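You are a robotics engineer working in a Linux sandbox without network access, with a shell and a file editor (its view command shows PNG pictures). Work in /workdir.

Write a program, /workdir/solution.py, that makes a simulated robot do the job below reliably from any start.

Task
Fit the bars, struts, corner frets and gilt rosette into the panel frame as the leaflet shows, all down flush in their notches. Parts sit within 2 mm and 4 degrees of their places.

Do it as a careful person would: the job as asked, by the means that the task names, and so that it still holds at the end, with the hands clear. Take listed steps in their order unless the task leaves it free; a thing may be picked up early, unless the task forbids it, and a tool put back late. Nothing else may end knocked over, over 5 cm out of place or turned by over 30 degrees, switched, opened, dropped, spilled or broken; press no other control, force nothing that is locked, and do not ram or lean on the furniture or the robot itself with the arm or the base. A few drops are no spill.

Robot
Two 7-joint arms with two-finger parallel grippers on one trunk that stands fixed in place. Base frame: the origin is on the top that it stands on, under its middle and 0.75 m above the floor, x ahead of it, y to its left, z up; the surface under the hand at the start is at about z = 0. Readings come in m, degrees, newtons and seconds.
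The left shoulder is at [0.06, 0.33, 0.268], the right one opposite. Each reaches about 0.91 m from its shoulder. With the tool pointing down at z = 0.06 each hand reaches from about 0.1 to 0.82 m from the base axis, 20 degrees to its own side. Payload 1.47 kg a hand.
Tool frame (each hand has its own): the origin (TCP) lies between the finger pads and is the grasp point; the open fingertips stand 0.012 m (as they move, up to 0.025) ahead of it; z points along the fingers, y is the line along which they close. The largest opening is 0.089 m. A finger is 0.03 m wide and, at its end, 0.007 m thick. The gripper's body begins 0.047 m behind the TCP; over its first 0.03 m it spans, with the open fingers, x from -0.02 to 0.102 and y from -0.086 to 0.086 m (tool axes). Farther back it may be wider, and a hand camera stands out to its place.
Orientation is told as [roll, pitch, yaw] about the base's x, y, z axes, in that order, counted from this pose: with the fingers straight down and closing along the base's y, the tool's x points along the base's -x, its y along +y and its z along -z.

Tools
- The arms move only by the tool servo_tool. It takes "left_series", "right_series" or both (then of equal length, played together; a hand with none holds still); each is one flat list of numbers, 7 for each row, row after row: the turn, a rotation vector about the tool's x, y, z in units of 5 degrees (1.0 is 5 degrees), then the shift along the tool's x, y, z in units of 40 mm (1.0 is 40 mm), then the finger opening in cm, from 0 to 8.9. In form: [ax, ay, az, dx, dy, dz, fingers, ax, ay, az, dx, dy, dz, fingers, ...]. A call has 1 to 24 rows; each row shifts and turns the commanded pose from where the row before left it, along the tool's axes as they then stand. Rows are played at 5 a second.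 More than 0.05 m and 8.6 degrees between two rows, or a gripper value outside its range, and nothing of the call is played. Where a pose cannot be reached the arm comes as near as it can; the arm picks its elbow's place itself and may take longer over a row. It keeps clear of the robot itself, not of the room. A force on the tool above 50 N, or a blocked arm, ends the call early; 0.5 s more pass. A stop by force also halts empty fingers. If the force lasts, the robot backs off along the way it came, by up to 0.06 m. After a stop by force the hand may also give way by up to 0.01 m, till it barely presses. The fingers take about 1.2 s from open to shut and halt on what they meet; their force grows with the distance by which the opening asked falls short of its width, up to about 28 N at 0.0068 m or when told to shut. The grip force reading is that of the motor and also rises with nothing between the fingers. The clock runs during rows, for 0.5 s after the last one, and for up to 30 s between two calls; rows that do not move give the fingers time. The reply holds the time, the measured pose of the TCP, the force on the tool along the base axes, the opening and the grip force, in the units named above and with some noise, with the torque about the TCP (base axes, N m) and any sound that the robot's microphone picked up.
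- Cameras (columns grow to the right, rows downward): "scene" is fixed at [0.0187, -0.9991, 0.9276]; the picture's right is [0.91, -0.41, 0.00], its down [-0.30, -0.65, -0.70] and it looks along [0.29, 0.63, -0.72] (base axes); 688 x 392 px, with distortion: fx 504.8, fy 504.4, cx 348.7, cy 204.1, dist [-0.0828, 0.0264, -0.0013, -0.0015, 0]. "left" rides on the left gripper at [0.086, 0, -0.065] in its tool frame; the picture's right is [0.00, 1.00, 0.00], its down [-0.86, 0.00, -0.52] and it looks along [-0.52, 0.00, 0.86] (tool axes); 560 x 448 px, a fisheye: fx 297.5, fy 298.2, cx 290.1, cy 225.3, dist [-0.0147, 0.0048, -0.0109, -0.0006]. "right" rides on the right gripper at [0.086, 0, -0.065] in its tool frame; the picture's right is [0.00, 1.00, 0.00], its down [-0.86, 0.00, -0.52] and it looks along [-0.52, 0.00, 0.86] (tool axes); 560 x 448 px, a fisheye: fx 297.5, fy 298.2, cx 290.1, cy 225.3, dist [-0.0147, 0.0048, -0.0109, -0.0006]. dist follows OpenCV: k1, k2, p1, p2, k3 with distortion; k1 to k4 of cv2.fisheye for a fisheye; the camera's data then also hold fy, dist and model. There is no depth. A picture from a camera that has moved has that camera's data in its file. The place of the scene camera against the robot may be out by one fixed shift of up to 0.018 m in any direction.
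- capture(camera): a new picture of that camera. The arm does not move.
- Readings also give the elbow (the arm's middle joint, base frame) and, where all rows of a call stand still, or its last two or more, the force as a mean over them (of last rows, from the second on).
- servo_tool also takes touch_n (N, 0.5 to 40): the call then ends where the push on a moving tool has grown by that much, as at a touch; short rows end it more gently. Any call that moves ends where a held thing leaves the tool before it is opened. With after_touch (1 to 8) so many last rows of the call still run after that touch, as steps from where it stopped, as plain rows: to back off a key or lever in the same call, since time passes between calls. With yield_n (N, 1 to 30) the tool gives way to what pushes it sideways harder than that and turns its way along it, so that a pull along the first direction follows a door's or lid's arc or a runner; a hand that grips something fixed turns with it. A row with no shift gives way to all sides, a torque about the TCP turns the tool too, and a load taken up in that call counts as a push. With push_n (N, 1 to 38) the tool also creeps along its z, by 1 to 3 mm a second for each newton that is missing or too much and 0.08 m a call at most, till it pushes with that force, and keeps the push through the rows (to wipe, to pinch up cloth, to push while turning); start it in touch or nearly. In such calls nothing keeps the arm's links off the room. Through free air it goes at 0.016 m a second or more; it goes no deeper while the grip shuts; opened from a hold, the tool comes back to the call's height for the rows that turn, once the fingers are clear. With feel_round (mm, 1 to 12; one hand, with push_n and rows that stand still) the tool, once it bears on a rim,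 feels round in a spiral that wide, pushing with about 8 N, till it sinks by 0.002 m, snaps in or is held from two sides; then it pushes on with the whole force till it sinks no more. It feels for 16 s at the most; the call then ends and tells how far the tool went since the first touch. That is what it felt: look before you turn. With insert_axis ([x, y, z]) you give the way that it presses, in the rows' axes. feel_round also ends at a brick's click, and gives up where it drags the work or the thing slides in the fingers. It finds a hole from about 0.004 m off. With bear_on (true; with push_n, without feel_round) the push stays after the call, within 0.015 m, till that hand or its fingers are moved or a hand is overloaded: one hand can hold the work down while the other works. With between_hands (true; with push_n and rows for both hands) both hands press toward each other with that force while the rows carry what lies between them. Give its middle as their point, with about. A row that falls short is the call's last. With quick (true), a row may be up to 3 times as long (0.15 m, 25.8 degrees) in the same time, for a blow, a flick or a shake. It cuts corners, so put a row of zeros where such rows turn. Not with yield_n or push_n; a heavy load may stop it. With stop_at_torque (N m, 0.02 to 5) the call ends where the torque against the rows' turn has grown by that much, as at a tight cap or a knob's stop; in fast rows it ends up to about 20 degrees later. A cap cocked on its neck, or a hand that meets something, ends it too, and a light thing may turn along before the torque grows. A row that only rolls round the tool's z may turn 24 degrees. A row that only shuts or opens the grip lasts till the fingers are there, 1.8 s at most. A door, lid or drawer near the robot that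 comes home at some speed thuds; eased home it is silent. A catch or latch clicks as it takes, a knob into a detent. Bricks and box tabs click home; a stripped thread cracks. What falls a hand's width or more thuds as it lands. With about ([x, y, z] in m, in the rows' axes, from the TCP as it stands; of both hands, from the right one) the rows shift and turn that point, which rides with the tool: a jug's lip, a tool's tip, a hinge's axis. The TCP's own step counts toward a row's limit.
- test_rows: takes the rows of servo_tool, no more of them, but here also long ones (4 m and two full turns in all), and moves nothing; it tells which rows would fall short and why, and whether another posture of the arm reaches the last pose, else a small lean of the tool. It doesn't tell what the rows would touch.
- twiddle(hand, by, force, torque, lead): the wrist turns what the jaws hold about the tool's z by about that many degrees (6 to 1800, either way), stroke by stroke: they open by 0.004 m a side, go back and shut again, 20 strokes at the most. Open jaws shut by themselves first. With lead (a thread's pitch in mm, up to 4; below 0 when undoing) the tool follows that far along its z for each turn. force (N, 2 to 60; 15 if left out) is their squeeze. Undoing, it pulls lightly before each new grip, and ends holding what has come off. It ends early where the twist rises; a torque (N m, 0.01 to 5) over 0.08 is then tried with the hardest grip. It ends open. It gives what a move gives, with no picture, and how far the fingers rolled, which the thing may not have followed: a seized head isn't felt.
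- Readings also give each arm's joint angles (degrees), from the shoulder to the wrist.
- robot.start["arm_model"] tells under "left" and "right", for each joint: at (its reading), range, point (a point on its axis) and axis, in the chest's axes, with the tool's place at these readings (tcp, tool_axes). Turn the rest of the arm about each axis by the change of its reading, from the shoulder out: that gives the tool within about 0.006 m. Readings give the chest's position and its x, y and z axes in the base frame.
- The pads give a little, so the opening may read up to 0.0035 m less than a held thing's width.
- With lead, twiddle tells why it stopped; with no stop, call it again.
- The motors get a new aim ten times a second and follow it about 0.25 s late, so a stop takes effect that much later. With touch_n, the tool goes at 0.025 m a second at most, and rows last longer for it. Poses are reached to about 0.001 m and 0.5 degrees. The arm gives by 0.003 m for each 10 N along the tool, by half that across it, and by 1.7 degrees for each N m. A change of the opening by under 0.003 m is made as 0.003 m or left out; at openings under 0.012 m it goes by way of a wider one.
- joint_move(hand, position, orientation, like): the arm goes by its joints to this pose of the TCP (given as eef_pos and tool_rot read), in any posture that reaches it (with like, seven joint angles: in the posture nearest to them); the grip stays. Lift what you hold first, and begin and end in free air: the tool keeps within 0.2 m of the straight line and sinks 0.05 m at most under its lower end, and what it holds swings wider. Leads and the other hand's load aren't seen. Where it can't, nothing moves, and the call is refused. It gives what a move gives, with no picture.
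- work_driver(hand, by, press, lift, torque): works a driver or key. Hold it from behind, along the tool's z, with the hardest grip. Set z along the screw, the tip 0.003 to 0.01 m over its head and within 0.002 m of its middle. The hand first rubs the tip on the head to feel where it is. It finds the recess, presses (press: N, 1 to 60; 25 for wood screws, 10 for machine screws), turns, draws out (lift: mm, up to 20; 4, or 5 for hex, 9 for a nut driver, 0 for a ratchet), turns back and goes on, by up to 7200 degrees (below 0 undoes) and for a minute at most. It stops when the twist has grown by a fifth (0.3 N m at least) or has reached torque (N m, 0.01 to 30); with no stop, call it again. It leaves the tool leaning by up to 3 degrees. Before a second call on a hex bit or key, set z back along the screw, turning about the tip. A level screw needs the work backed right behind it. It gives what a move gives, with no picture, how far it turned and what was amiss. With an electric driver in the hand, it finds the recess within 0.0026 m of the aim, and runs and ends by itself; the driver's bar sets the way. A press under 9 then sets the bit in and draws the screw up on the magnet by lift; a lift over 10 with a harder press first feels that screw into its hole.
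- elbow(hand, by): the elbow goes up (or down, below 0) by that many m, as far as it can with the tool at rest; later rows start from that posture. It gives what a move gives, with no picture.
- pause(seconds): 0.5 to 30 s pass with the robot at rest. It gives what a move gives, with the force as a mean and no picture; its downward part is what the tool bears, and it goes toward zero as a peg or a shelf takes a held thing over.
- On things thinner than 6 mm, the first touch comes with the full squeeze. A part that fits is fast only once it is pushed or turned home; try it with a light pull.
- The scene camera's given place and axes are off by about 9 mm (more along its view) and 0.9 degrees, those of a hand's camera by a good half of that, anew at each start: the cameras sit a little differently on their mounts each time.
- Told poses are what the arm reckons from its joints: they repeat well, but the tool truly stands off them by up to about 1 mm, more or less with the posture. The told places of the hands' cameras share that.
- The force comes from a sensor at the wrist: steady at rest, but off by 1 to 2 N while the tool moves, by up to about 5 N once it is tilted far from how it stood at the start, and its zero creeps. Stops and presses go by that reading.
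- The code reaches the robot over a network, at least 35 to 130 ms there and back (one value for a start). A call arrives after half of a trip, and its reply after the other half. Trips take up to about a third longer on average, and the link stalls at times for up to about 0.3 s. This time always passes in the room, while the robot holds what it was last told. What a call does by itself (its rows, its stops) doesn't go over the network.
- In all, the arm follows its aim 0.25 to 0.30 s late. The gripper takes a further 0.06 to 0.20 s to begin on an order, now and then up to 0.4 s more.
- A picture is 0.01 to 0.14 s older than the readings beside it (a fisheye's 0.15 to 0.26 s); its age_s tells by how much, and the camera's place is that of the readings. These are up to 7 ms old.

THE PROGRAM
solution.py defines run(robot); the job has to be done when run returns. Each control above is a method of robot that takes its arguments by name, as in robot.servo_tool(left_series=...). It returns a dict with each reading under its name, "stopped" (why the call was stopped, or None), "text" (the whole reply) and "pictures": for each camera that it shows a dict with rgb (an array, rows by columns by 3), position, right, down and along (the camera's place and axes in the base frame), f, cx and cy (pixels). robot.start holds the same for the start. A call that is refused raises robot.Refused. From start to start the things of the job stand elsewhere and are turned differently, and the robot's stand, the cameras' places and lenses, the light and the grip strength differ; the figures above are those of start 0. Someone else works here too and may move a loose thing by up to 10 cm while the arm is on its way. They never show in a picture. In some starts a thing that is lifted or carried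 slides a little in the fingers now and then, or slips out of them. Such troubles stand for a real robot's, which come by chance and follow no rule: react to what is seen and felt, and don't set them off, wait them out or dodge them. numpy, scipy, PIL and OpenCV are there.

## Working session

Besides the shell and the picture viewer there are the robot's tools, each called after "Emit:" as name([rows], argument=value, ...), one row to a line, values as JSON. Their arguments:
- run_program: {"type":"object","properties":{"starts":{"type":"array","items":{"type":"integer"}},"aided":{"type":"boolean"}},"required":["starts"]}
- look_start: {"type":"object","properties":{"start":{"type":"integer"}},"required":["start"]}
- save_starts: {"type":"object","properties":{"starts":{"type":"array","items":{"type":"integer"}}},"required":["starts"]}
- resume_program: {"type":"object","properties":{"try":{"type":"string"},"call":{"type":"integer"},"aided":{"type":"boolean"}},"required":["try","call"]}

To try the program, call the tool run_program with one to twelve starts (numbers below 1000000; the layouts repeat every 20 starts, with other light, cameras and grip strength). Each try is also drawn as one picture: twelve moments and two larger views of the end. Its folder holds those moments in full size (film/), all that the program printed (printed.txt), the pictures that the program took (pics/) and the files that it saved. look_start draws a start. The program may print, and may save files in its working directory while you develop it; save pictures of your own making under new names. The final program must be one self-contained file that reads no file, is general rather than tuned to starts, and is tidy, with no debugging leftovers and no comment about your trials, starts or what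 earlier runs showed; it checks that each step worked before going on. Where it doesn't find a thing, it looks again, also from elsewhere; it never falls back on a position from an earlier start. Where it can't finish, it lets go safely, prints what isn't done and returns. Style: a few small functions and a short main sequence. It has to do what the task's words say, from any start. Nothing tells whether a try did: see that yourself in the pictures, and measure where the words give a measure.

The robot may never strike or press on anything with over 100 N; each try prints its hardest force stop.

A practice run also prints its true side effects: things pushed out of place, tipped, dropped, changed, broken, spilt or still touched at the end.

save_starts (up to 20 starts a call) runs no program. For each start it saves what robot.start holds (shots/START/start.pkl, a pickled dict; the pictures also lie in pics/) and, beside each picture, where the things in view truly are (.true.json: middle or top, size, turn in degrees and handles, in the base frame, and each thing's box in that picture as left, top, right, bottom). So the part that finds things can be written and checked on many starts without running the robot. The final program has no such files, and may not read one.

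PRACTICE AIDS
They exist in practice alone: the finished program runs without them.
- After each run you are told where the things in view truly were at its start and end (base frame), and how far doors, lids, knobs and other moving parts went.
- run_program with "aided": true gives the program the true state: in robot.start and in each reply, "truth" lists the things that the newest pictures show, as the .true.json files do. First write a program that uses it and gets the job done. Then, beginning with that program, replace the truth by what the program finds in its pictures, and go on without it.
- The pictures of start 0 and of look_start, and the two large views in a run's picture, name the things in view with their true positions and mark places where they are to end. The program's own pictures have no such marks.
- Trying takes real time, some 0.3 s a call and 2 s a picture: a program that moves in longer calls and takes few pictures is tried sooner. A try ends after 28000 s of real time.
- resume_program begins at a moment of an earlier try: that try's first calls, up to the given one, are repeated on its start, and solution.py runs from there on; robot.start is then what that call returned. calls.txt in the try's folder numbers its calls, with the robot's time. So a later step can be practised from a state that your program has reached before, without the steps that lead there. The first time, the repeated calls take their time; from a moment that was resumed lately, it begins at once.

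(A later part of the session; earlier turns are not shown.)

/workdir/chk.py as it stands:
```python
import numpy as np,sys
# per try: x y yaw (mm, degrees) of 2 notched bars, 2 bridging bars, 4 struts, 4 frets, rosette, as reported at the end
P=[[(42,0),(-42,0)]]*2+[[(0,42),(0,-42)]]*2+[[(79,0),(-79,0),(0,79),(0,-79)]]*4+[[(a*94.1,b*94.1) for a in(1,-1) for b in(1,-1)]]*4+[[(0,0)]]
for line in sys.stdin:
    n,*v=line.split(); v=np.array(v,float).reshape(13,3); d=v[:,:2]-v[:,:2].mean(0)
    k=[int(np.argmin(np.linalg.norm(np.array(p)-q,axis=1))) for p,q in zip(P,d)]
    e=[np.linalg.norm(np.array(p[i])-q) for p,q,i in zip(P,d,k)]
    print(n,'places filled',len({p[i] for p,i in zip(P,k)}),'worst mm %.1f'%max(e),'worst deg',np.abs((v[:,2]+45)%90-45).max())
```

View /workdir/runs/037_start132/film.png

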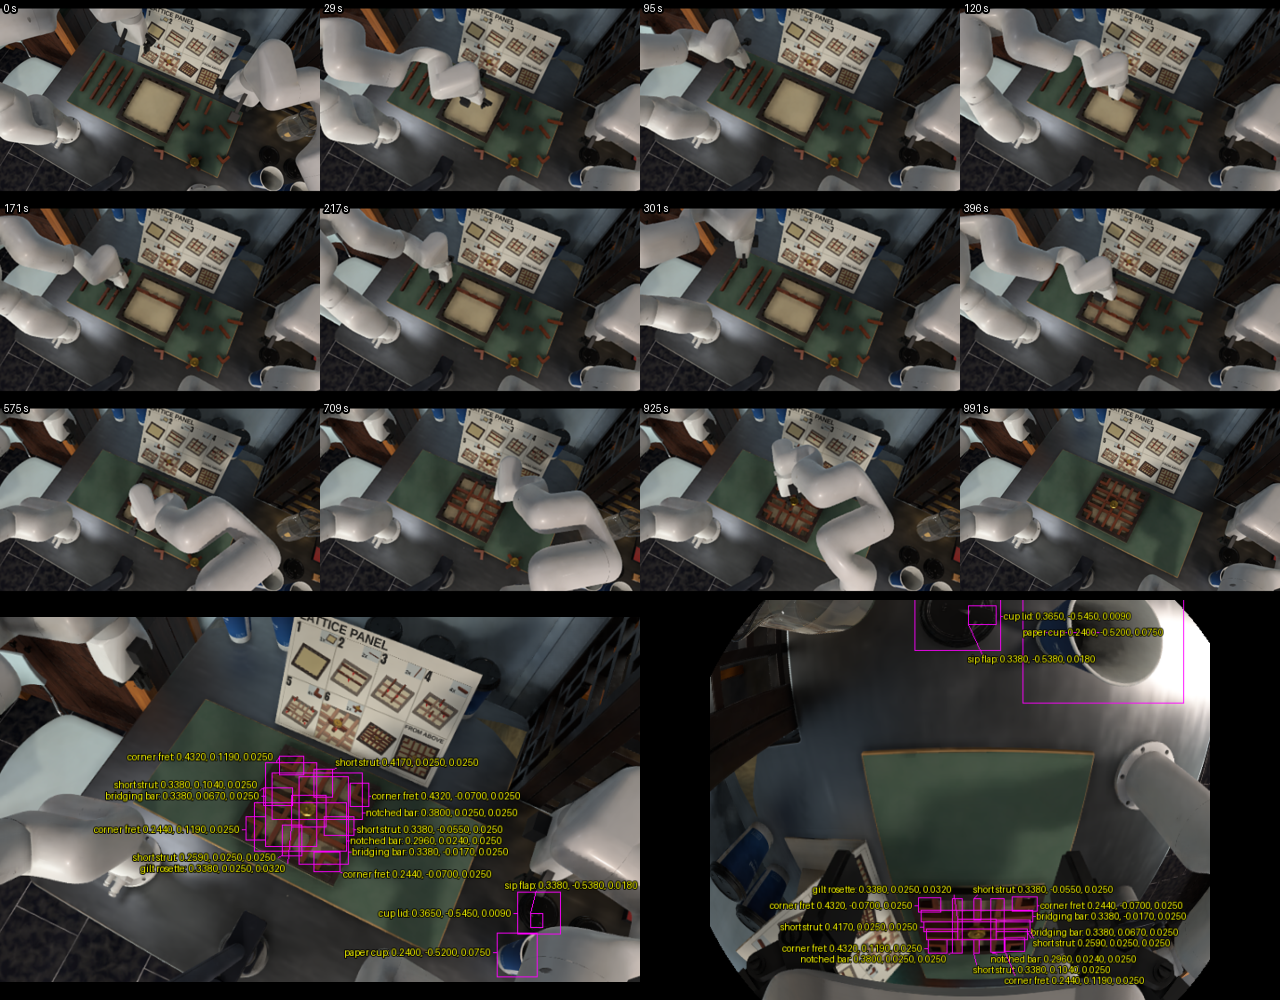

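Emit:
run_program(starts=[144,145,146,147,148,149,150,151])

```text
start 144: the program ran to its end; ended at 844 s after 516 calls; force stops 0; side effects: none; picture: runs/038_start144/film.png
truly, at the start (base frame, m): notched bar middle [0.398, 0.159, 0.021], turned 0.0 degrees; notched bar middle [0.398, 0.259, 0.021], turned 1.0 degrees; bridging bar middle [0.388, 0.209, 0.021], turned -1.0 degrees; bridging bar middle [0.408, 0.309, 0.021], turned 0.0 degrees; short strut middle [0.493, -0.206, 0.021], turned 2.0 degrees; short strut middle [0.486, -0.263, 0.021], turned 171.0 degrees; short strut middle [0.533, -0.39, 0.021], turned 144.0 degrees; short strut middle [0.499, -0.323, 0.021], turned -38.0 degrees; corner fret middle [0.22, -0.267, 0.021], turned 179.0 degrees; corner fret middle [0.388, -0.296, 0.021], turned 180.0 degrees; corner fret middle [0.388, -0.371, 0.021], turned 0.0 degrees; corner fret middle [0.376, -0.216, 0.021], turned -41.0 degrees; gilt rosette middle [0.267, -0.397, 0.028], turned 137.0 degrees; panel frame middle [0.388, -0.026, 0.023], turned -90.0 degrees; green work board middle [0.388, -0.026, 0.006], turned -90.0 degrees; lattice panel leaflet middle [0.672, -0.016, 0.133], turned -93.0 degrees
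truly, at the end (base frame, m): notched bar middle [0.43, -0.025, 0.025], turned -90.0 degrees; notched bar middle [0.346, -0.025, 0.025], turned -90.0 degrees; bridging bar middle [0.388, 0.017, 0.025], turned 0.0 degrees; bridging bar middle [0.388, -0.067, 0.025], turned 0.0 degrees; short strut middle [0.467, -0.025, 0.025], turned 0.0 degrees; short strut middle [0.309, -0.025, 0.025], turned -180.0 degrees; short strut middle [0.388, 0.054, 0.025], turned 90.0 degrees; short strut middle [0.388, -0.104, 0.025], turned -90.0 degrees; corner fret middle [0.483, 0.069, 0.025], turned 0.0 degrees; corner fret middle [0.294, -0.119, 0.025], turned 180.0 degrees; corner fret middle [0.294, 0.069, 0.025], turned 90.0 degrees; corner fret middle [0.482, -0.119, 0.025], turned -90.0 degrees; gilt rosette middle [0.388, -0.025, 0.032], turned 180.0 degrees; paper cup middle [0.29, -0.57, 0.075], turned -105.0 degrees; sip flap middle [0.388, -0.588, 0.018], turned to 0.0 degrees (shut 0.0, open 184.0); cup lid middle [0.415, -0.595, 0.009], turned -105.0 degrees
truly, parts that move: sip flap turns from 0 (shut) to 184 (open) degrees: 0 at the start, 0 to 0 on the way, 0 at the end
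Looking again: the left hand finds no strut to take.
Looking again: stopped in row 3 (right hand): the held thing left the tool; the commanded pose is now the measured one.
Looking again: the corner fret has slid in the fingers.
Not fitted: nothing

start 145: the program ran to its end; ended at 679 s after 423 calls; force stops 0; side effects: none; picture: runs/038_start145/film.png
truly, at the start (base frame, m): notched bar middle [0.398, 0.209, 0.021], turned 0.0 degrees; notched bar middle [0.398, 0.309, 0.021], turned 1.0 degrees; bridging bar middle [0.388, 0.259, 0.021], turned -1.0 degrees; bridging bar middle [0.408, 0.359, 0.021], turned 0.0 degrees; short strut middle [0.493, -0.156, 0.021], turned 2.0 degrees; short strut middle [0.465, -0.282, 0.021], turned -7.0 degrees; short strut middle [0.493, -0.256, 0.021], turned 2.0 degrees; short strut middle [0.46, -0.342, 0.021], turned -103.0 degrees; corner fret middle [0.312, -0.149, 0.021], turned 57.0 degrees; corner fret middle [0.388, -0.246, 0.021], turned 180.0 degrees; corner fret middle [0.37, -0.344, 0.021], turned -160.0 degrees; corner fret middle [0.238, -0.223, 0.021], turned -127.0 degrees; gilt rosette middle [0.256, -0.332, 0.028], turned 165.0 degrees; panel frame middle [0.388, 0.024, 0.023], turned -90.0 degrees; green work board middle [0.388, 0.024, 0.006], turned -90.0 degrees; paper cup middle [0.29, -0.52, 0.075], turned -105.0 degrees
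truly, at the end (base frame, m): notched bar middle [0.43, 0.026, 0.025], turned -90.0 degrees; notched bar middle [0.345, 0.026, 0.025], turned -90.0 degrees; bridging bar middle [0.387, 0.068, 0.025], turned 0.0 degrees; bridging bar middle [0.387, -0.016, 0.025], turned 0.0 degrees; short strut middle [0.467, 0.026, 0.025], turned 0.0 degrees; short strut middle [0.309, 0.026, 0.025], turned 0.0 degrees; short strut middle [0.388, 0.105, 0.025], turned 90.0 degrees; short strut middle [0.388, -0.053, 0.025], turned -90.0 degrees; corner fret middle [0.294, 0.12, 0.025], turned 90.0 degrees; corner fret middle [0.293, -0.069, 0.025], turned 180.0 degrees; corner fret middle [0.482, -0.068, 0.025], turned -89.0 degrees; corner fret middle [0.482, 0.12, 0.025], turned 0.0 degrees; gilt rosette middle [0.387, 0.026, 0.032], turned 180.0 degrees; paper cup middle [0.29, -0.52, 0.075], turned -105.0 degrees; sip flap middle [0.388, -0.538, 0.018], turned to 0.0 degrees (shut 0.0, open 184.0); cup lid middle [0.415, -0.545, 0.009], turned -105.0 degrees
truly, parts that move: sip flap turns from 0 (shut) to 184 (open) degrees: 0 at the start, 0 to 0 on the way, 0 at the end
Looking again: the left hand finds no strut to take.
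Not fitted: nothing

start 146: the program ran to its end; ended at 724 s after 432 calls; force stops 0; side effects: none; picture: runs/038_start146/film.png
truly, at the start (base frame, m): notched bar middle [0.398, 0.109, 0.021], turned 0.0 degrees; notched bar middle [0.472, 0.219, 0.021], turned 178.0 degrees; bridging bar middle [0.362, 0.182, 0.021], turned 177.0 degrees; bridging bar middle [0.408, 0.259, 0.021], turned 0.0 degrees; short strut middle [0.493, -0.256, 0.021], turned 2.0 degrees; short strut middle [0.417, -0.304, 0.021], turned -87.0 degrees; short strut middle [0.446, -0.449, 0.021], turned 29.0 degrees; short strut middle [0.529, -0.38, 0.021], turned -77.0 degrees; corner fret middle [0.388, -0.266, 0.021], turned -90.0 degrees; corner fret middle [0.485, -0.292, 0.021], turned 67.0 degrees; corner fret middle [0.24, -0.284, 0.021], turned 5.0 degrees; corner fret middle [0.308, -0.266, 0.021], turned -29.0 degrees; gilt rosette middle [0.276, -0.399, 0.028], turned -150.0 degrees; panel frame middle [0.388, -0.076, 0.023], turned -90.0 degrees; green work board middle [0.388, -0.076, 0.006], turned -90.0 degrees; lattice panel leaflet middle [0.665, -0.091, 0.133], turned -91.0 degrees
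truly, at the end (base frame, m): notched bar middle [0.344, -0.075, 0.025], turned -90.0 degrees; notched bar middle [0.429, -0.075, 0.025], turned 90.0 degrees; bridging bar middle [0.386, -0.033, 0.025], turned 180.0 degrees; bridging bar middle [0.386, -0.118, 0.025], turned 0.0 degrees; short strut middle [0.466, -0.076, 0.025], turned 0.0 degrees; short strut middle [0.386, -0.155, 0.025], turned -90.0 degrees; short strut middle [0.387, 0.003, 0.025], turned 90.0 degrees; short strut middle [0.307, -0.075, 0.025], turned 180.0 degrees; corner fret middle [0.48, -0.17, 0.025], turned -90.0 degrees; corner fret middle [0.292, -0.169, 0.025], turned 180.0 degrees; corner fret middle [0.293, 0.019, 0.025], turned 89.0 degrees; corner fret middle [0.481, 0.018, 0.025], turned -1.0 degrees; gilt rosette middle [0.386, -0.075, 0.032], turned -90.0 degrees; paper cup middle [0.29, -0.62, 0.075], turned -105.0 degrees; sip flap middle [0.388, -0.638, 0.018], turned to 0.0 degrees (shut 0.0, open 184.0); cup lid middle [0.415, -0.645, 0.009], turned -105.0 degrees
truly, parts that move: sip flap turns from 0 (shut) to 184 (open) degrees: 0 at the start, 0 to 0 on the way, 0 at the end
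Looking again: the left hand finds no strut to take.
Not fitted: nothing

start 147: the program ran to its end; ended at 869 s after 530 calls; force stops 0; side effects: none; picture: runs/038_start147/film.png
truly, at the start (base frame, m): notched bar middle [0.398, 0.109, 0.021], turned 0.0 degrees; notched bar middle [0.425, 0.239, 0.021], turned 176.0 degrees; bridging bar middle [0.388, 0.159, 0.021], turned -1.0 degrees; bridging bar middle [0.408, 0.259, 0.021], turned 0.0 degrees; short strut middle [0.455, -0.261, 0.021], turned 177.0 degrees; short strut middle [0.493, -0.306, 0.021], turned -2.0 degrees; short strut middle [0.533, -0.361, 0.021], turned 61.0 degrees; short strut middle [0.457, -0.43, 0.021], turned -5.0 degrees; corner fret middle [0.388, -0.266, 0.021], turned -90.0 degrees; corner fret middle [0.392, -0.314, 0.021], turned 10.0 degrees; corner fret middle [0.314, -0.47, 0.02], turned 39.0 degrees; corner fret middle [0.318, -0.266, 0.021], turned 90.0 degrees; gilt rosette middle [0.233, -0.319, 0.028], turned -102.0 degrees; lattice panel leaflet middle [0.669, -0.106, 0.133], turned -90.0 degrees; panel frame middle [0.388, -0.076, 0.023], turned -90.0 degrees; green work board middle [0.388, -0.076, 0.006], turned -90.0 degrees
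truly, at the end (base frame, m): notched bar middle [0.346, -0.076, 0.025], turned -90.0 degrees; notched bar middle [0.431, -0.076, 0.025], turned 90.0 degrees; bridging bar middle [0.389, -0.118, 0.025], turned 0.0 degrees; bridging bar middle [0.389, -0.034, 0.025], turned 0.0 degrees; short strut middle [0.468, -0.076, 0.025], turned -180.0 degrees; short strut middle [0.309, -0.076, 0.025], turned 0.0 degrees; short strut middle [0.388, -0.155, 0.025], turned 90.0 degrees; short strut middle [0.388, 0.003, 0.025], turned 90.0 degrees; corner fret middle [0.482, -0.17, 0.025], turned -90.0 degrees; corner fret middle [0.294, 0.018, 0.025], turned 90.0 degrees; corner fret middle [0.482, 0.018, 0.025], turned 0.0 degrees; corner fret middle [0.294, -0.17, 0.025], turned -180.0 degrees; gilt rosette middle [0.389, -0.075, 0.032], turned -90.0 degrees; paper cup middle [0.29, -0.62, 0.075], turned -105.0 degrees; sip flap middle [0.388, -0.638, 0.018], turned to 0.0 degrees (shut 0.0, open 184.0); cup lid middle [0.415, -0.645, 0.009], turned -105.0 degrees
truly, parts that move: sip flap turns from 0 (shut) to 184 (open) degrees: 0 at the start, 0 to 0 on the way, 0 at the end
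Looking again: stopped in row 3 (left hand): the held thing left the tool; the commanded pose is now the measured one.
Looking again: the left hand finds no strut to take.
Looking again: the fingers missed the corner fret.
Not fitted: nothing

start 148: the program ran to its end; ended at 828 s after 523 calls; force stops 0; side effects: none; picture: runs/038_start148/film.png
truly, at the start (base frame, m): notched bar middle [0.348, 0.109, 0.021], turned 0.0 degrees; notched bar middle [0.348, 0.209, 0.021], turned 1.0 degrees; bridging bar middle [0.338, 0.159, 0.021], turned -1.0 degrees; bridging bar middle [0.358, 0.259, 0.021], turned 0.0 degrees; short strut middle [0.443, -0.256, 0.021], turned 2.0 degrees; short strut middle [0.443, -0.306, 0.021], turned -2.0 degrees; short strut middle [0.422, -0.374, 0.021], turned 136.0 degrees; short strut middle [0.484, -0.403, 0.021], turned -80.0 degrees; corner fret middle [0.324, -0.243, 0.021], turned 51.0 degrees; corner fret middle [0.338, -0.346, 0.021], turned 180.0 degrees; corner fret middle [0.338, -0.421, 0.021], turned 0.0 degrees; corner fret middle [0.257, -0.326, 0.021], turned 41.0 degrees; gilt rosette middle [0.246, -0.489, 0.023], turned 107.0 degrees; lattice panel leaflet middle [0.623, -0.087, 0.133], turned -89.0 degrees; panel frame middle [0.338, -0.076, 0.023], turned -90.0 degrees; green work board middle [0.338, -0.076, 0.006], turned -90.0 degrees
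truly, at the end (base frame, m): notched bar middle [0.38, -0.075, 0.025], turned -90.0 degrees; notched bar middle [0.296, -0.075, 0.025], turned -90.0 degrees; bridging bar middle [0.338, -0.033, 0.025], turned 0.0 degrees; bridging bar middle [0.338, -0.117, 0.025], turned 0.0 degrees; short strut middle [0.417, -0.076, 0.025], turned 0.0 degrees; short strut middle [0.338, 0.004, 0.025], turned 90.0 degrees; short strut middle [0.259, -0.075, 0.025], turned 180.0 degrees; short strut middle [0.338, -0.154, 0.025], turned -90.0 degrees; corner fret middle [0.244, 0.019, 0.025], turned 90.0 degrees; corner fret middle [0.244, -0.169, 0.025], turned 179.0 degrees; corner fret middle [0.432, 0.019, 0.025], turned 0.0 degrees; corner fret middle [0.432, -0.17, 0.025], turned -90.0 degrees; gilt rosette middle [0.339, -0.075, 0.032], turned 180.0 degrees; paper cup middle [0.24, -0.62, 0.075], turned -105.0 degrees; sip flap middle [0.338, -0.638, 0.018], turned to 0.0 degrees (shut 0.0, open 184.0); cup lid middle [0.365, -0.645, 0.009], turned -105.0 degrees
truly, parts that move: sip flap turns from 0 (shut) to 184 (open) degrees: 0 at the start, 0 to 0 on the way, 0 at the end
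Looking again: the left hand finds no strut to take.
Looking again: the corner fret has slid in the fingers.
Looking again: the rosette has slid in the fingers.
Not fitted: nothing

start 149: the program ran to its end; ended at 723 s after 421 calls; force stops 0; side effects: none; picture: runs/038_start149/film.png
truly, at the start (base frame, m): notched bar middle [0.398, 0.159, 0.021], turned 0.0 degrees; notched bar middle [0.398, 0.259, 0.021], turned 1.0 degrees; bridging bar middle [0.388, 0.209, 0.021], turned -1.0 degrees; bridging bar middle [0.408, 0.309, 0.021], turned 0.0 degrees; short strut middle [0.493, -0.206, 0.021], turned 2.0 degrees; short strut middle [0.493, -0.256, 0.021], turned -2.0 degrees; short strut middle [0.426, -0.336, 0.021], turned -140.0 degrees; short strut middle [0.489, -0.387, 0.021], turned -89.0 degrees; corner fret middle [0.382, -0.18, 0.021], turned -87.0 degrees; corner fret middle [0.396, -0.262, 0.021], turned -147.0 degrees; corner fret middle [0.428, -0.417, 0.021], turned 172.0 degrees; corner fret middle [0.318, -0.216, 0.021], turned 90.0 degrees; gilt rosette middle [0.225, -0.329, 0.028], turned 73.0 degrees; panel frame middle [0.388, -0.026, 0.023], turned -90.0 degrees; lattice panel leaflet middle [0.667, -0.074, 0.133], turned -89.0 degrees; green work board middle [0.388, -0.026, 0.006], turned -90.0 degrees
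truly, at the end (base frame, m): notched bar middle [0.431, -0.025, 0.025], turned -90.0 degrees; notched bar middle [0.347, -0.025, 0.025], turned -90.0 degrees; bridging bar middle [0.389, 0.017, 0.025], turned 0.0 degrees; bridging bar middle [0.389, -0.067, 0.025], turned 0.0 degrees; short strut middle [0.468, -0.025, 0.025], turned 0.0 degrees; short strut middle [0.31, -0.025, 0.025], turned 0.0 degrees; short strut middle [0.389, 0.054, 0.025], turned -90.0 degrees; short strut middle [0.388, -0.104, 0.025], turned -90.0 degrees; corner fret middle [0.483, -0.119, 0.025], turned -90.0 degrees; corner fret middle [0.294, -0.119, 0.025], turned 180.0 degrees; corner fret middle [0.483, 0.069, 0.025], turned 1.0 degrees; corner fret middle [0.295, 0.07, 0.025], turned 90.0 degrees; gilt rosette middle [0.389, -0.025, 0.032], turned 90.0 degrees; paper cup middle [0.29, -0.57, 0.075], turned -105.0 degrees; sip flap middle [0.388, -0.588, 0.018], turned to 0.0 degrees (shut 0.0, open 184.0); cup lid middle [0.415, -0.595, 0.009], turned -105.0 degrees
truly, parts that move: sip flap turns from 0 (shut) to 184 (open) degrees: 0 at the start, 0 to 0 on the way, 0 at the end
Looking again: the left hand finds no strut to take.
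Not fitted: nothing

start 150: the program ran to its end; ended at 869 s after 509 calls; force stops 0; side effects: none; picture: runs/038_start150/film.png
truly, at the start (base frame, m): notched bar middle [0.398, 0.159, 0.021], turned 0.0 degrees; notched bar middle [0.398, 0.259, 0.021], turned 1.0 degrees; bridging bar middle [0.388, 0.209, 0.021], turned -1.0 degrees; bridging bar middle [0.408, 0.309, 0.021], turned 0.0 degrees; short strut middle [0.446, -0.186, 0.021], turned -19.0 degrees; short strut middle [0.466, -0.4, 0.021], turned 71.0 degrees; short strut middle [0.485, -0.264, 0.021], turned 73.0 degrees; short strut middle [0.493, -0.356, 0.021], turned -2.0 degrees; corner fret middle [0.388, -0.216, 0.021], turned -90.0 degrees; corner fret middle [0.378, -0.315, 0.021], turned 113.0 degrees; corner fret middle [0.391, -0.429, 0.009], turned 40.0 degrees; corner fret middle [0.231, -0.204, 0.021], turned -119.0 degrees; gilt rosette middle [0.238, -0.344, 0.028], turned 29.0 degrees; panel frame middle [0.388, -0.026, 0.023], turned -90.0 degrees; green work board middle [0.388, -0.026, 0.006], turned -90.0 degrees; lattice panel leaflet middle [0.664, -0.054, 0.133], turned -91.0 degrees
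truly, at the end (base frame, m): notched bar middle [0.43, -0.025, 0.025], turned -90.0 degrees; notched bar middle [0.346, -0.025, 0.025], turned -90.0 degrees; bridging bar middle [0.388, 0.017, 0.025], turned 0.0 degrees; bridging bar middle [0.388, -0.067, 0.025], turned 0.0 degrees; short strut middle [0.309, -0.026, 0.025], turned 0.0 degrees; short strut middle [0.388, 0.054, 0.025], turned 90.0 degrees; short strut middle [0.388, -0.105, 0.025], turned 90.0 degrees; short strut middle [0.467, -0.025, 0.025], turned 0.0 degrees; corner fret middle [0.482, -0.12, 0.025], turned -90.0 degrees; corner fret middle [0.294, -0.12, 0.025], turned 180.0 degrees; corner fret middle [0.482, 0.069, 0.025], turned 0.0 degrees; corner fret middle [0.294, 0.068, 0.025], turned 90.0 degrees; gilt rosette middle [0.388, -0.025, 0.032], turned 90.0 degrees; paper cup middle [0.29, -0.57, 0.075], turned -105.0 degrees; sip flap middle [0.388, -0.588, 0.018], turned to 0.0 degrees (shut 0.0, open 184.0); cup lid middle [0.415, -0.595, 0.009], turned -105.0 degrees
truly, parts that move: sip flap turns from 0 (shut) to 184 (open) degrees: 0 at the start, 0 to 0 on the way, 0 at the end
Looking again: the left hand finds no strut to take.
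Looking again: the strut has slid in the fingers.
Looking again: stopped in row 4 (right hand): the held thing left the tool; the commanded pose is now the measured one.
Not fitted: nothing

start 151: the program ran to its end; ended at 641 s after 402 calls; force stops 0; side effects: none; picture: runs/038_start151/film.png
truly, at the start (base frame, m): notched bar middle [0.398, 0.209, 0.021], turned 0.0 degrees; notched bar middle [0.428, 0.336, 0.021], turned 175.0 degrees; bridging bar middle [0.388, 0.259, 0.021], turned -1.0 degrees; bridging bar middle [0.408, 0.359, 0.021], turned 0.0 degrees; short strut middle [0.492, -0.142, 0.021], turned -157.0 degrees; short strut middle [0.52, -0.223, 0.021], turned 9.0 degrees; short strut middle [0.46, -0.346, 0.021], turned 2.0 degrees; short strut middle [0.494, -0.277, 0.021], turned -4.0 degrees; corner fret middle [0.34, -0.337, 0.021], turned -162.0 degrees; corner fret middle [0.382, -0.213, 0.021], turned -175.0 degrees; corner fret middle [0.263, -0.358, 0.021], turned -86.0 degrees; corner fret middle [0.303, -0.146, 0.021], turned -101.0 degrees; gilt rosette middle [0.238, -0.254, 0.028], turned -140.0 degrees; cup lid middle [0.816, -0.28, 0.153], turned 18.0 degrees; sip flap middle [0.825, -0.307, 0.162], turned to 0.0 degrees (shut 0.0, open 184.0); paper cup middle [0.816, -0.28, 0.075], turned 18.0 degrees
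truly, at the end (base frame, m): notched bar middle [0.346, 0.025, 0.025], turned -90.0 degrees; notched bar middle [0.43, 0.025, 0.025], turned 90.0 degrees; bridging bar middle [0.388, 0.067, 0.025], turned 0.0 degrees; bridging bar middle [0.388, -0.018, 0.025], turned 0.0 degrees; short strut middle [0.388, -0.055, 0.025], turned -90.0 degrees; short strut middle [0.309, 0.024, 0.025], turned 0.0 degrees; short strut middle [0.388, 0.103, 0.025], turned 90.0 degrees; short strut middle [0.467, 0.025, 0.025], turned 0.0 degrees; corner fret middle [0.294, 0.118, 0.025], turned 90.0 degrees; corner fret middle [0.294, -0.07, 0.025], turned 180.0 degrees; corner fret middle [0.482, 0.119, 0.025], turned 0.0 degrees; corner fret middle [0.482, -0.07, 0.025], turned -90.0 degrees; gilt rosette middle [0.388, 0.025, 0.032], turned -90.0 degrees; paper cup middle [0.29, -0.52, 0.075], turned -105.0 degrees; sip flap middle [0.388, -0.538, 0.018], turned to 0.0 degrees (shut 0.0, open 184.0); cup lid middle [0.415, -0.545, 0.009], turned -105.0 degrees
truly, parts that move: sip flap turns from 0 (shut) to 184 (open) degrees: 0 at the start, 0 to 0 on the way, 0 at the end
Looking again: the left hand finds no strut to take.
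Not fitted: nothing
```

```bash
cd /workdir; python3 chk.py <<'E'
144 430 -25 -90 346 -25 -90 388 17 0 388 -67 0 467 -25 0 309 -25 -180 388 54 90 388 -104 -90 483 69 0 294 -119 180 294 69 90 482 -119 -90 388 -25 180
145 430 26 -90 345 26 -90 387 68 0 387 -16 0 467 26 0 309 26 0 388 105 90 388 -53 -90 294 120 90 293 -69 180 482 -68 -89 482 120 0 387 26 180
146 344 -75 -90 429 -75 90 386 -33 180 386 -118 0 466 -76 0 386 -155 -90 387 3 90 307 -75 180 480 -170 -90 292 -169 180 293 19 89 481 18 -1 386 -75 -90
147 346 -76 -90 431 -76 90 389 -118 0 389 -34 0 468 -76 -180 309 -76 0 388 -155 90 388 3 90 482 -170 -90 294 18 90 482 18 0 294 -170 -180 389 -75 -90
148 380 -75 -90 296 -75 -90 338 -33 0 338 -117 0 417 -76 0 338 4 90 259 -75 180 338 -154 -90 244 19 90 244 -169 179 432 19 0 432 -170 -90 339 -75 180
149 431 -25 -90 347 -25 -90 389 17 0 389 -67 0 468 -25 0 310 -25 0 389 54 -90 388 -104 -90 483 -119 -90 294 -119 180 483 69 1 295 70 90 389 -25 90
150 430 -25 -90 346 -25 -90 388 17 0 388 -67 0 309 -26 0 388 54 90 388 -105 90 467 -25 0 482 -120 -90 294 -120 180 482 69 0 294 68 90 388 -25 90
151 346 25 -90 430 25 90 388 67 0 388 -18 0 388 -55 -90 309 24 0 388 103 90 467 25 0 294 118 90 294 -70 180 482 119 0 482 -70 -90 388 25 -90
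E
cat runs/03[78]_*/printed.txt | sed 's/stopped in row.*held thing left.*/DROP/; s/the .* has slid.*/SLID/; s/missed the.*/missed/' | sort | uniq -c; md5sum solution.py final_037.py runs/038_start151/solution.py runs/037_start132/solution.py; grep -n -i "open(\|pickle\|truth\|debug" solution.py; sync
```

```text
144 places filled 13 worst mm 0.8 worst deg 0.0
145 places filled 13 worst mm 1.0 worst deg 1.0
146 places filled 13 worst mm 0.8 worst deg 1.0
147 places filled 13 worst mm 1.1 worst deg 0.0
148 places filled 13 worst mm 0.9 worst deg 1.0
149 places filled 13 worst mm 0.9 worst deg 1.0
150 places filled 13 worst mm 0.7 worst deg 0.0
151 places filled 13 worst mm 0.6 worst deg 0.0
      7 Looking again: DROP
      9 Looking again: SLID
      1 Looking again: the corner fret does not go in.
      3 Looking again: the fingers missed
     20 Looking again: the left hand finds no strut to take.
     20 Not fitted: nothing
e52f5004b49fad5289a07da8f7d9d283  solution.py
e52f5004b49fad5289a07da8f7d9d283  final_037.py
e52f5004b49fad5289a07da8f7d9d283  runs/038_start151/solution.py
e52f5004b49fad5289a07da8f7d9d283  runs/037_start132/solution.py
```

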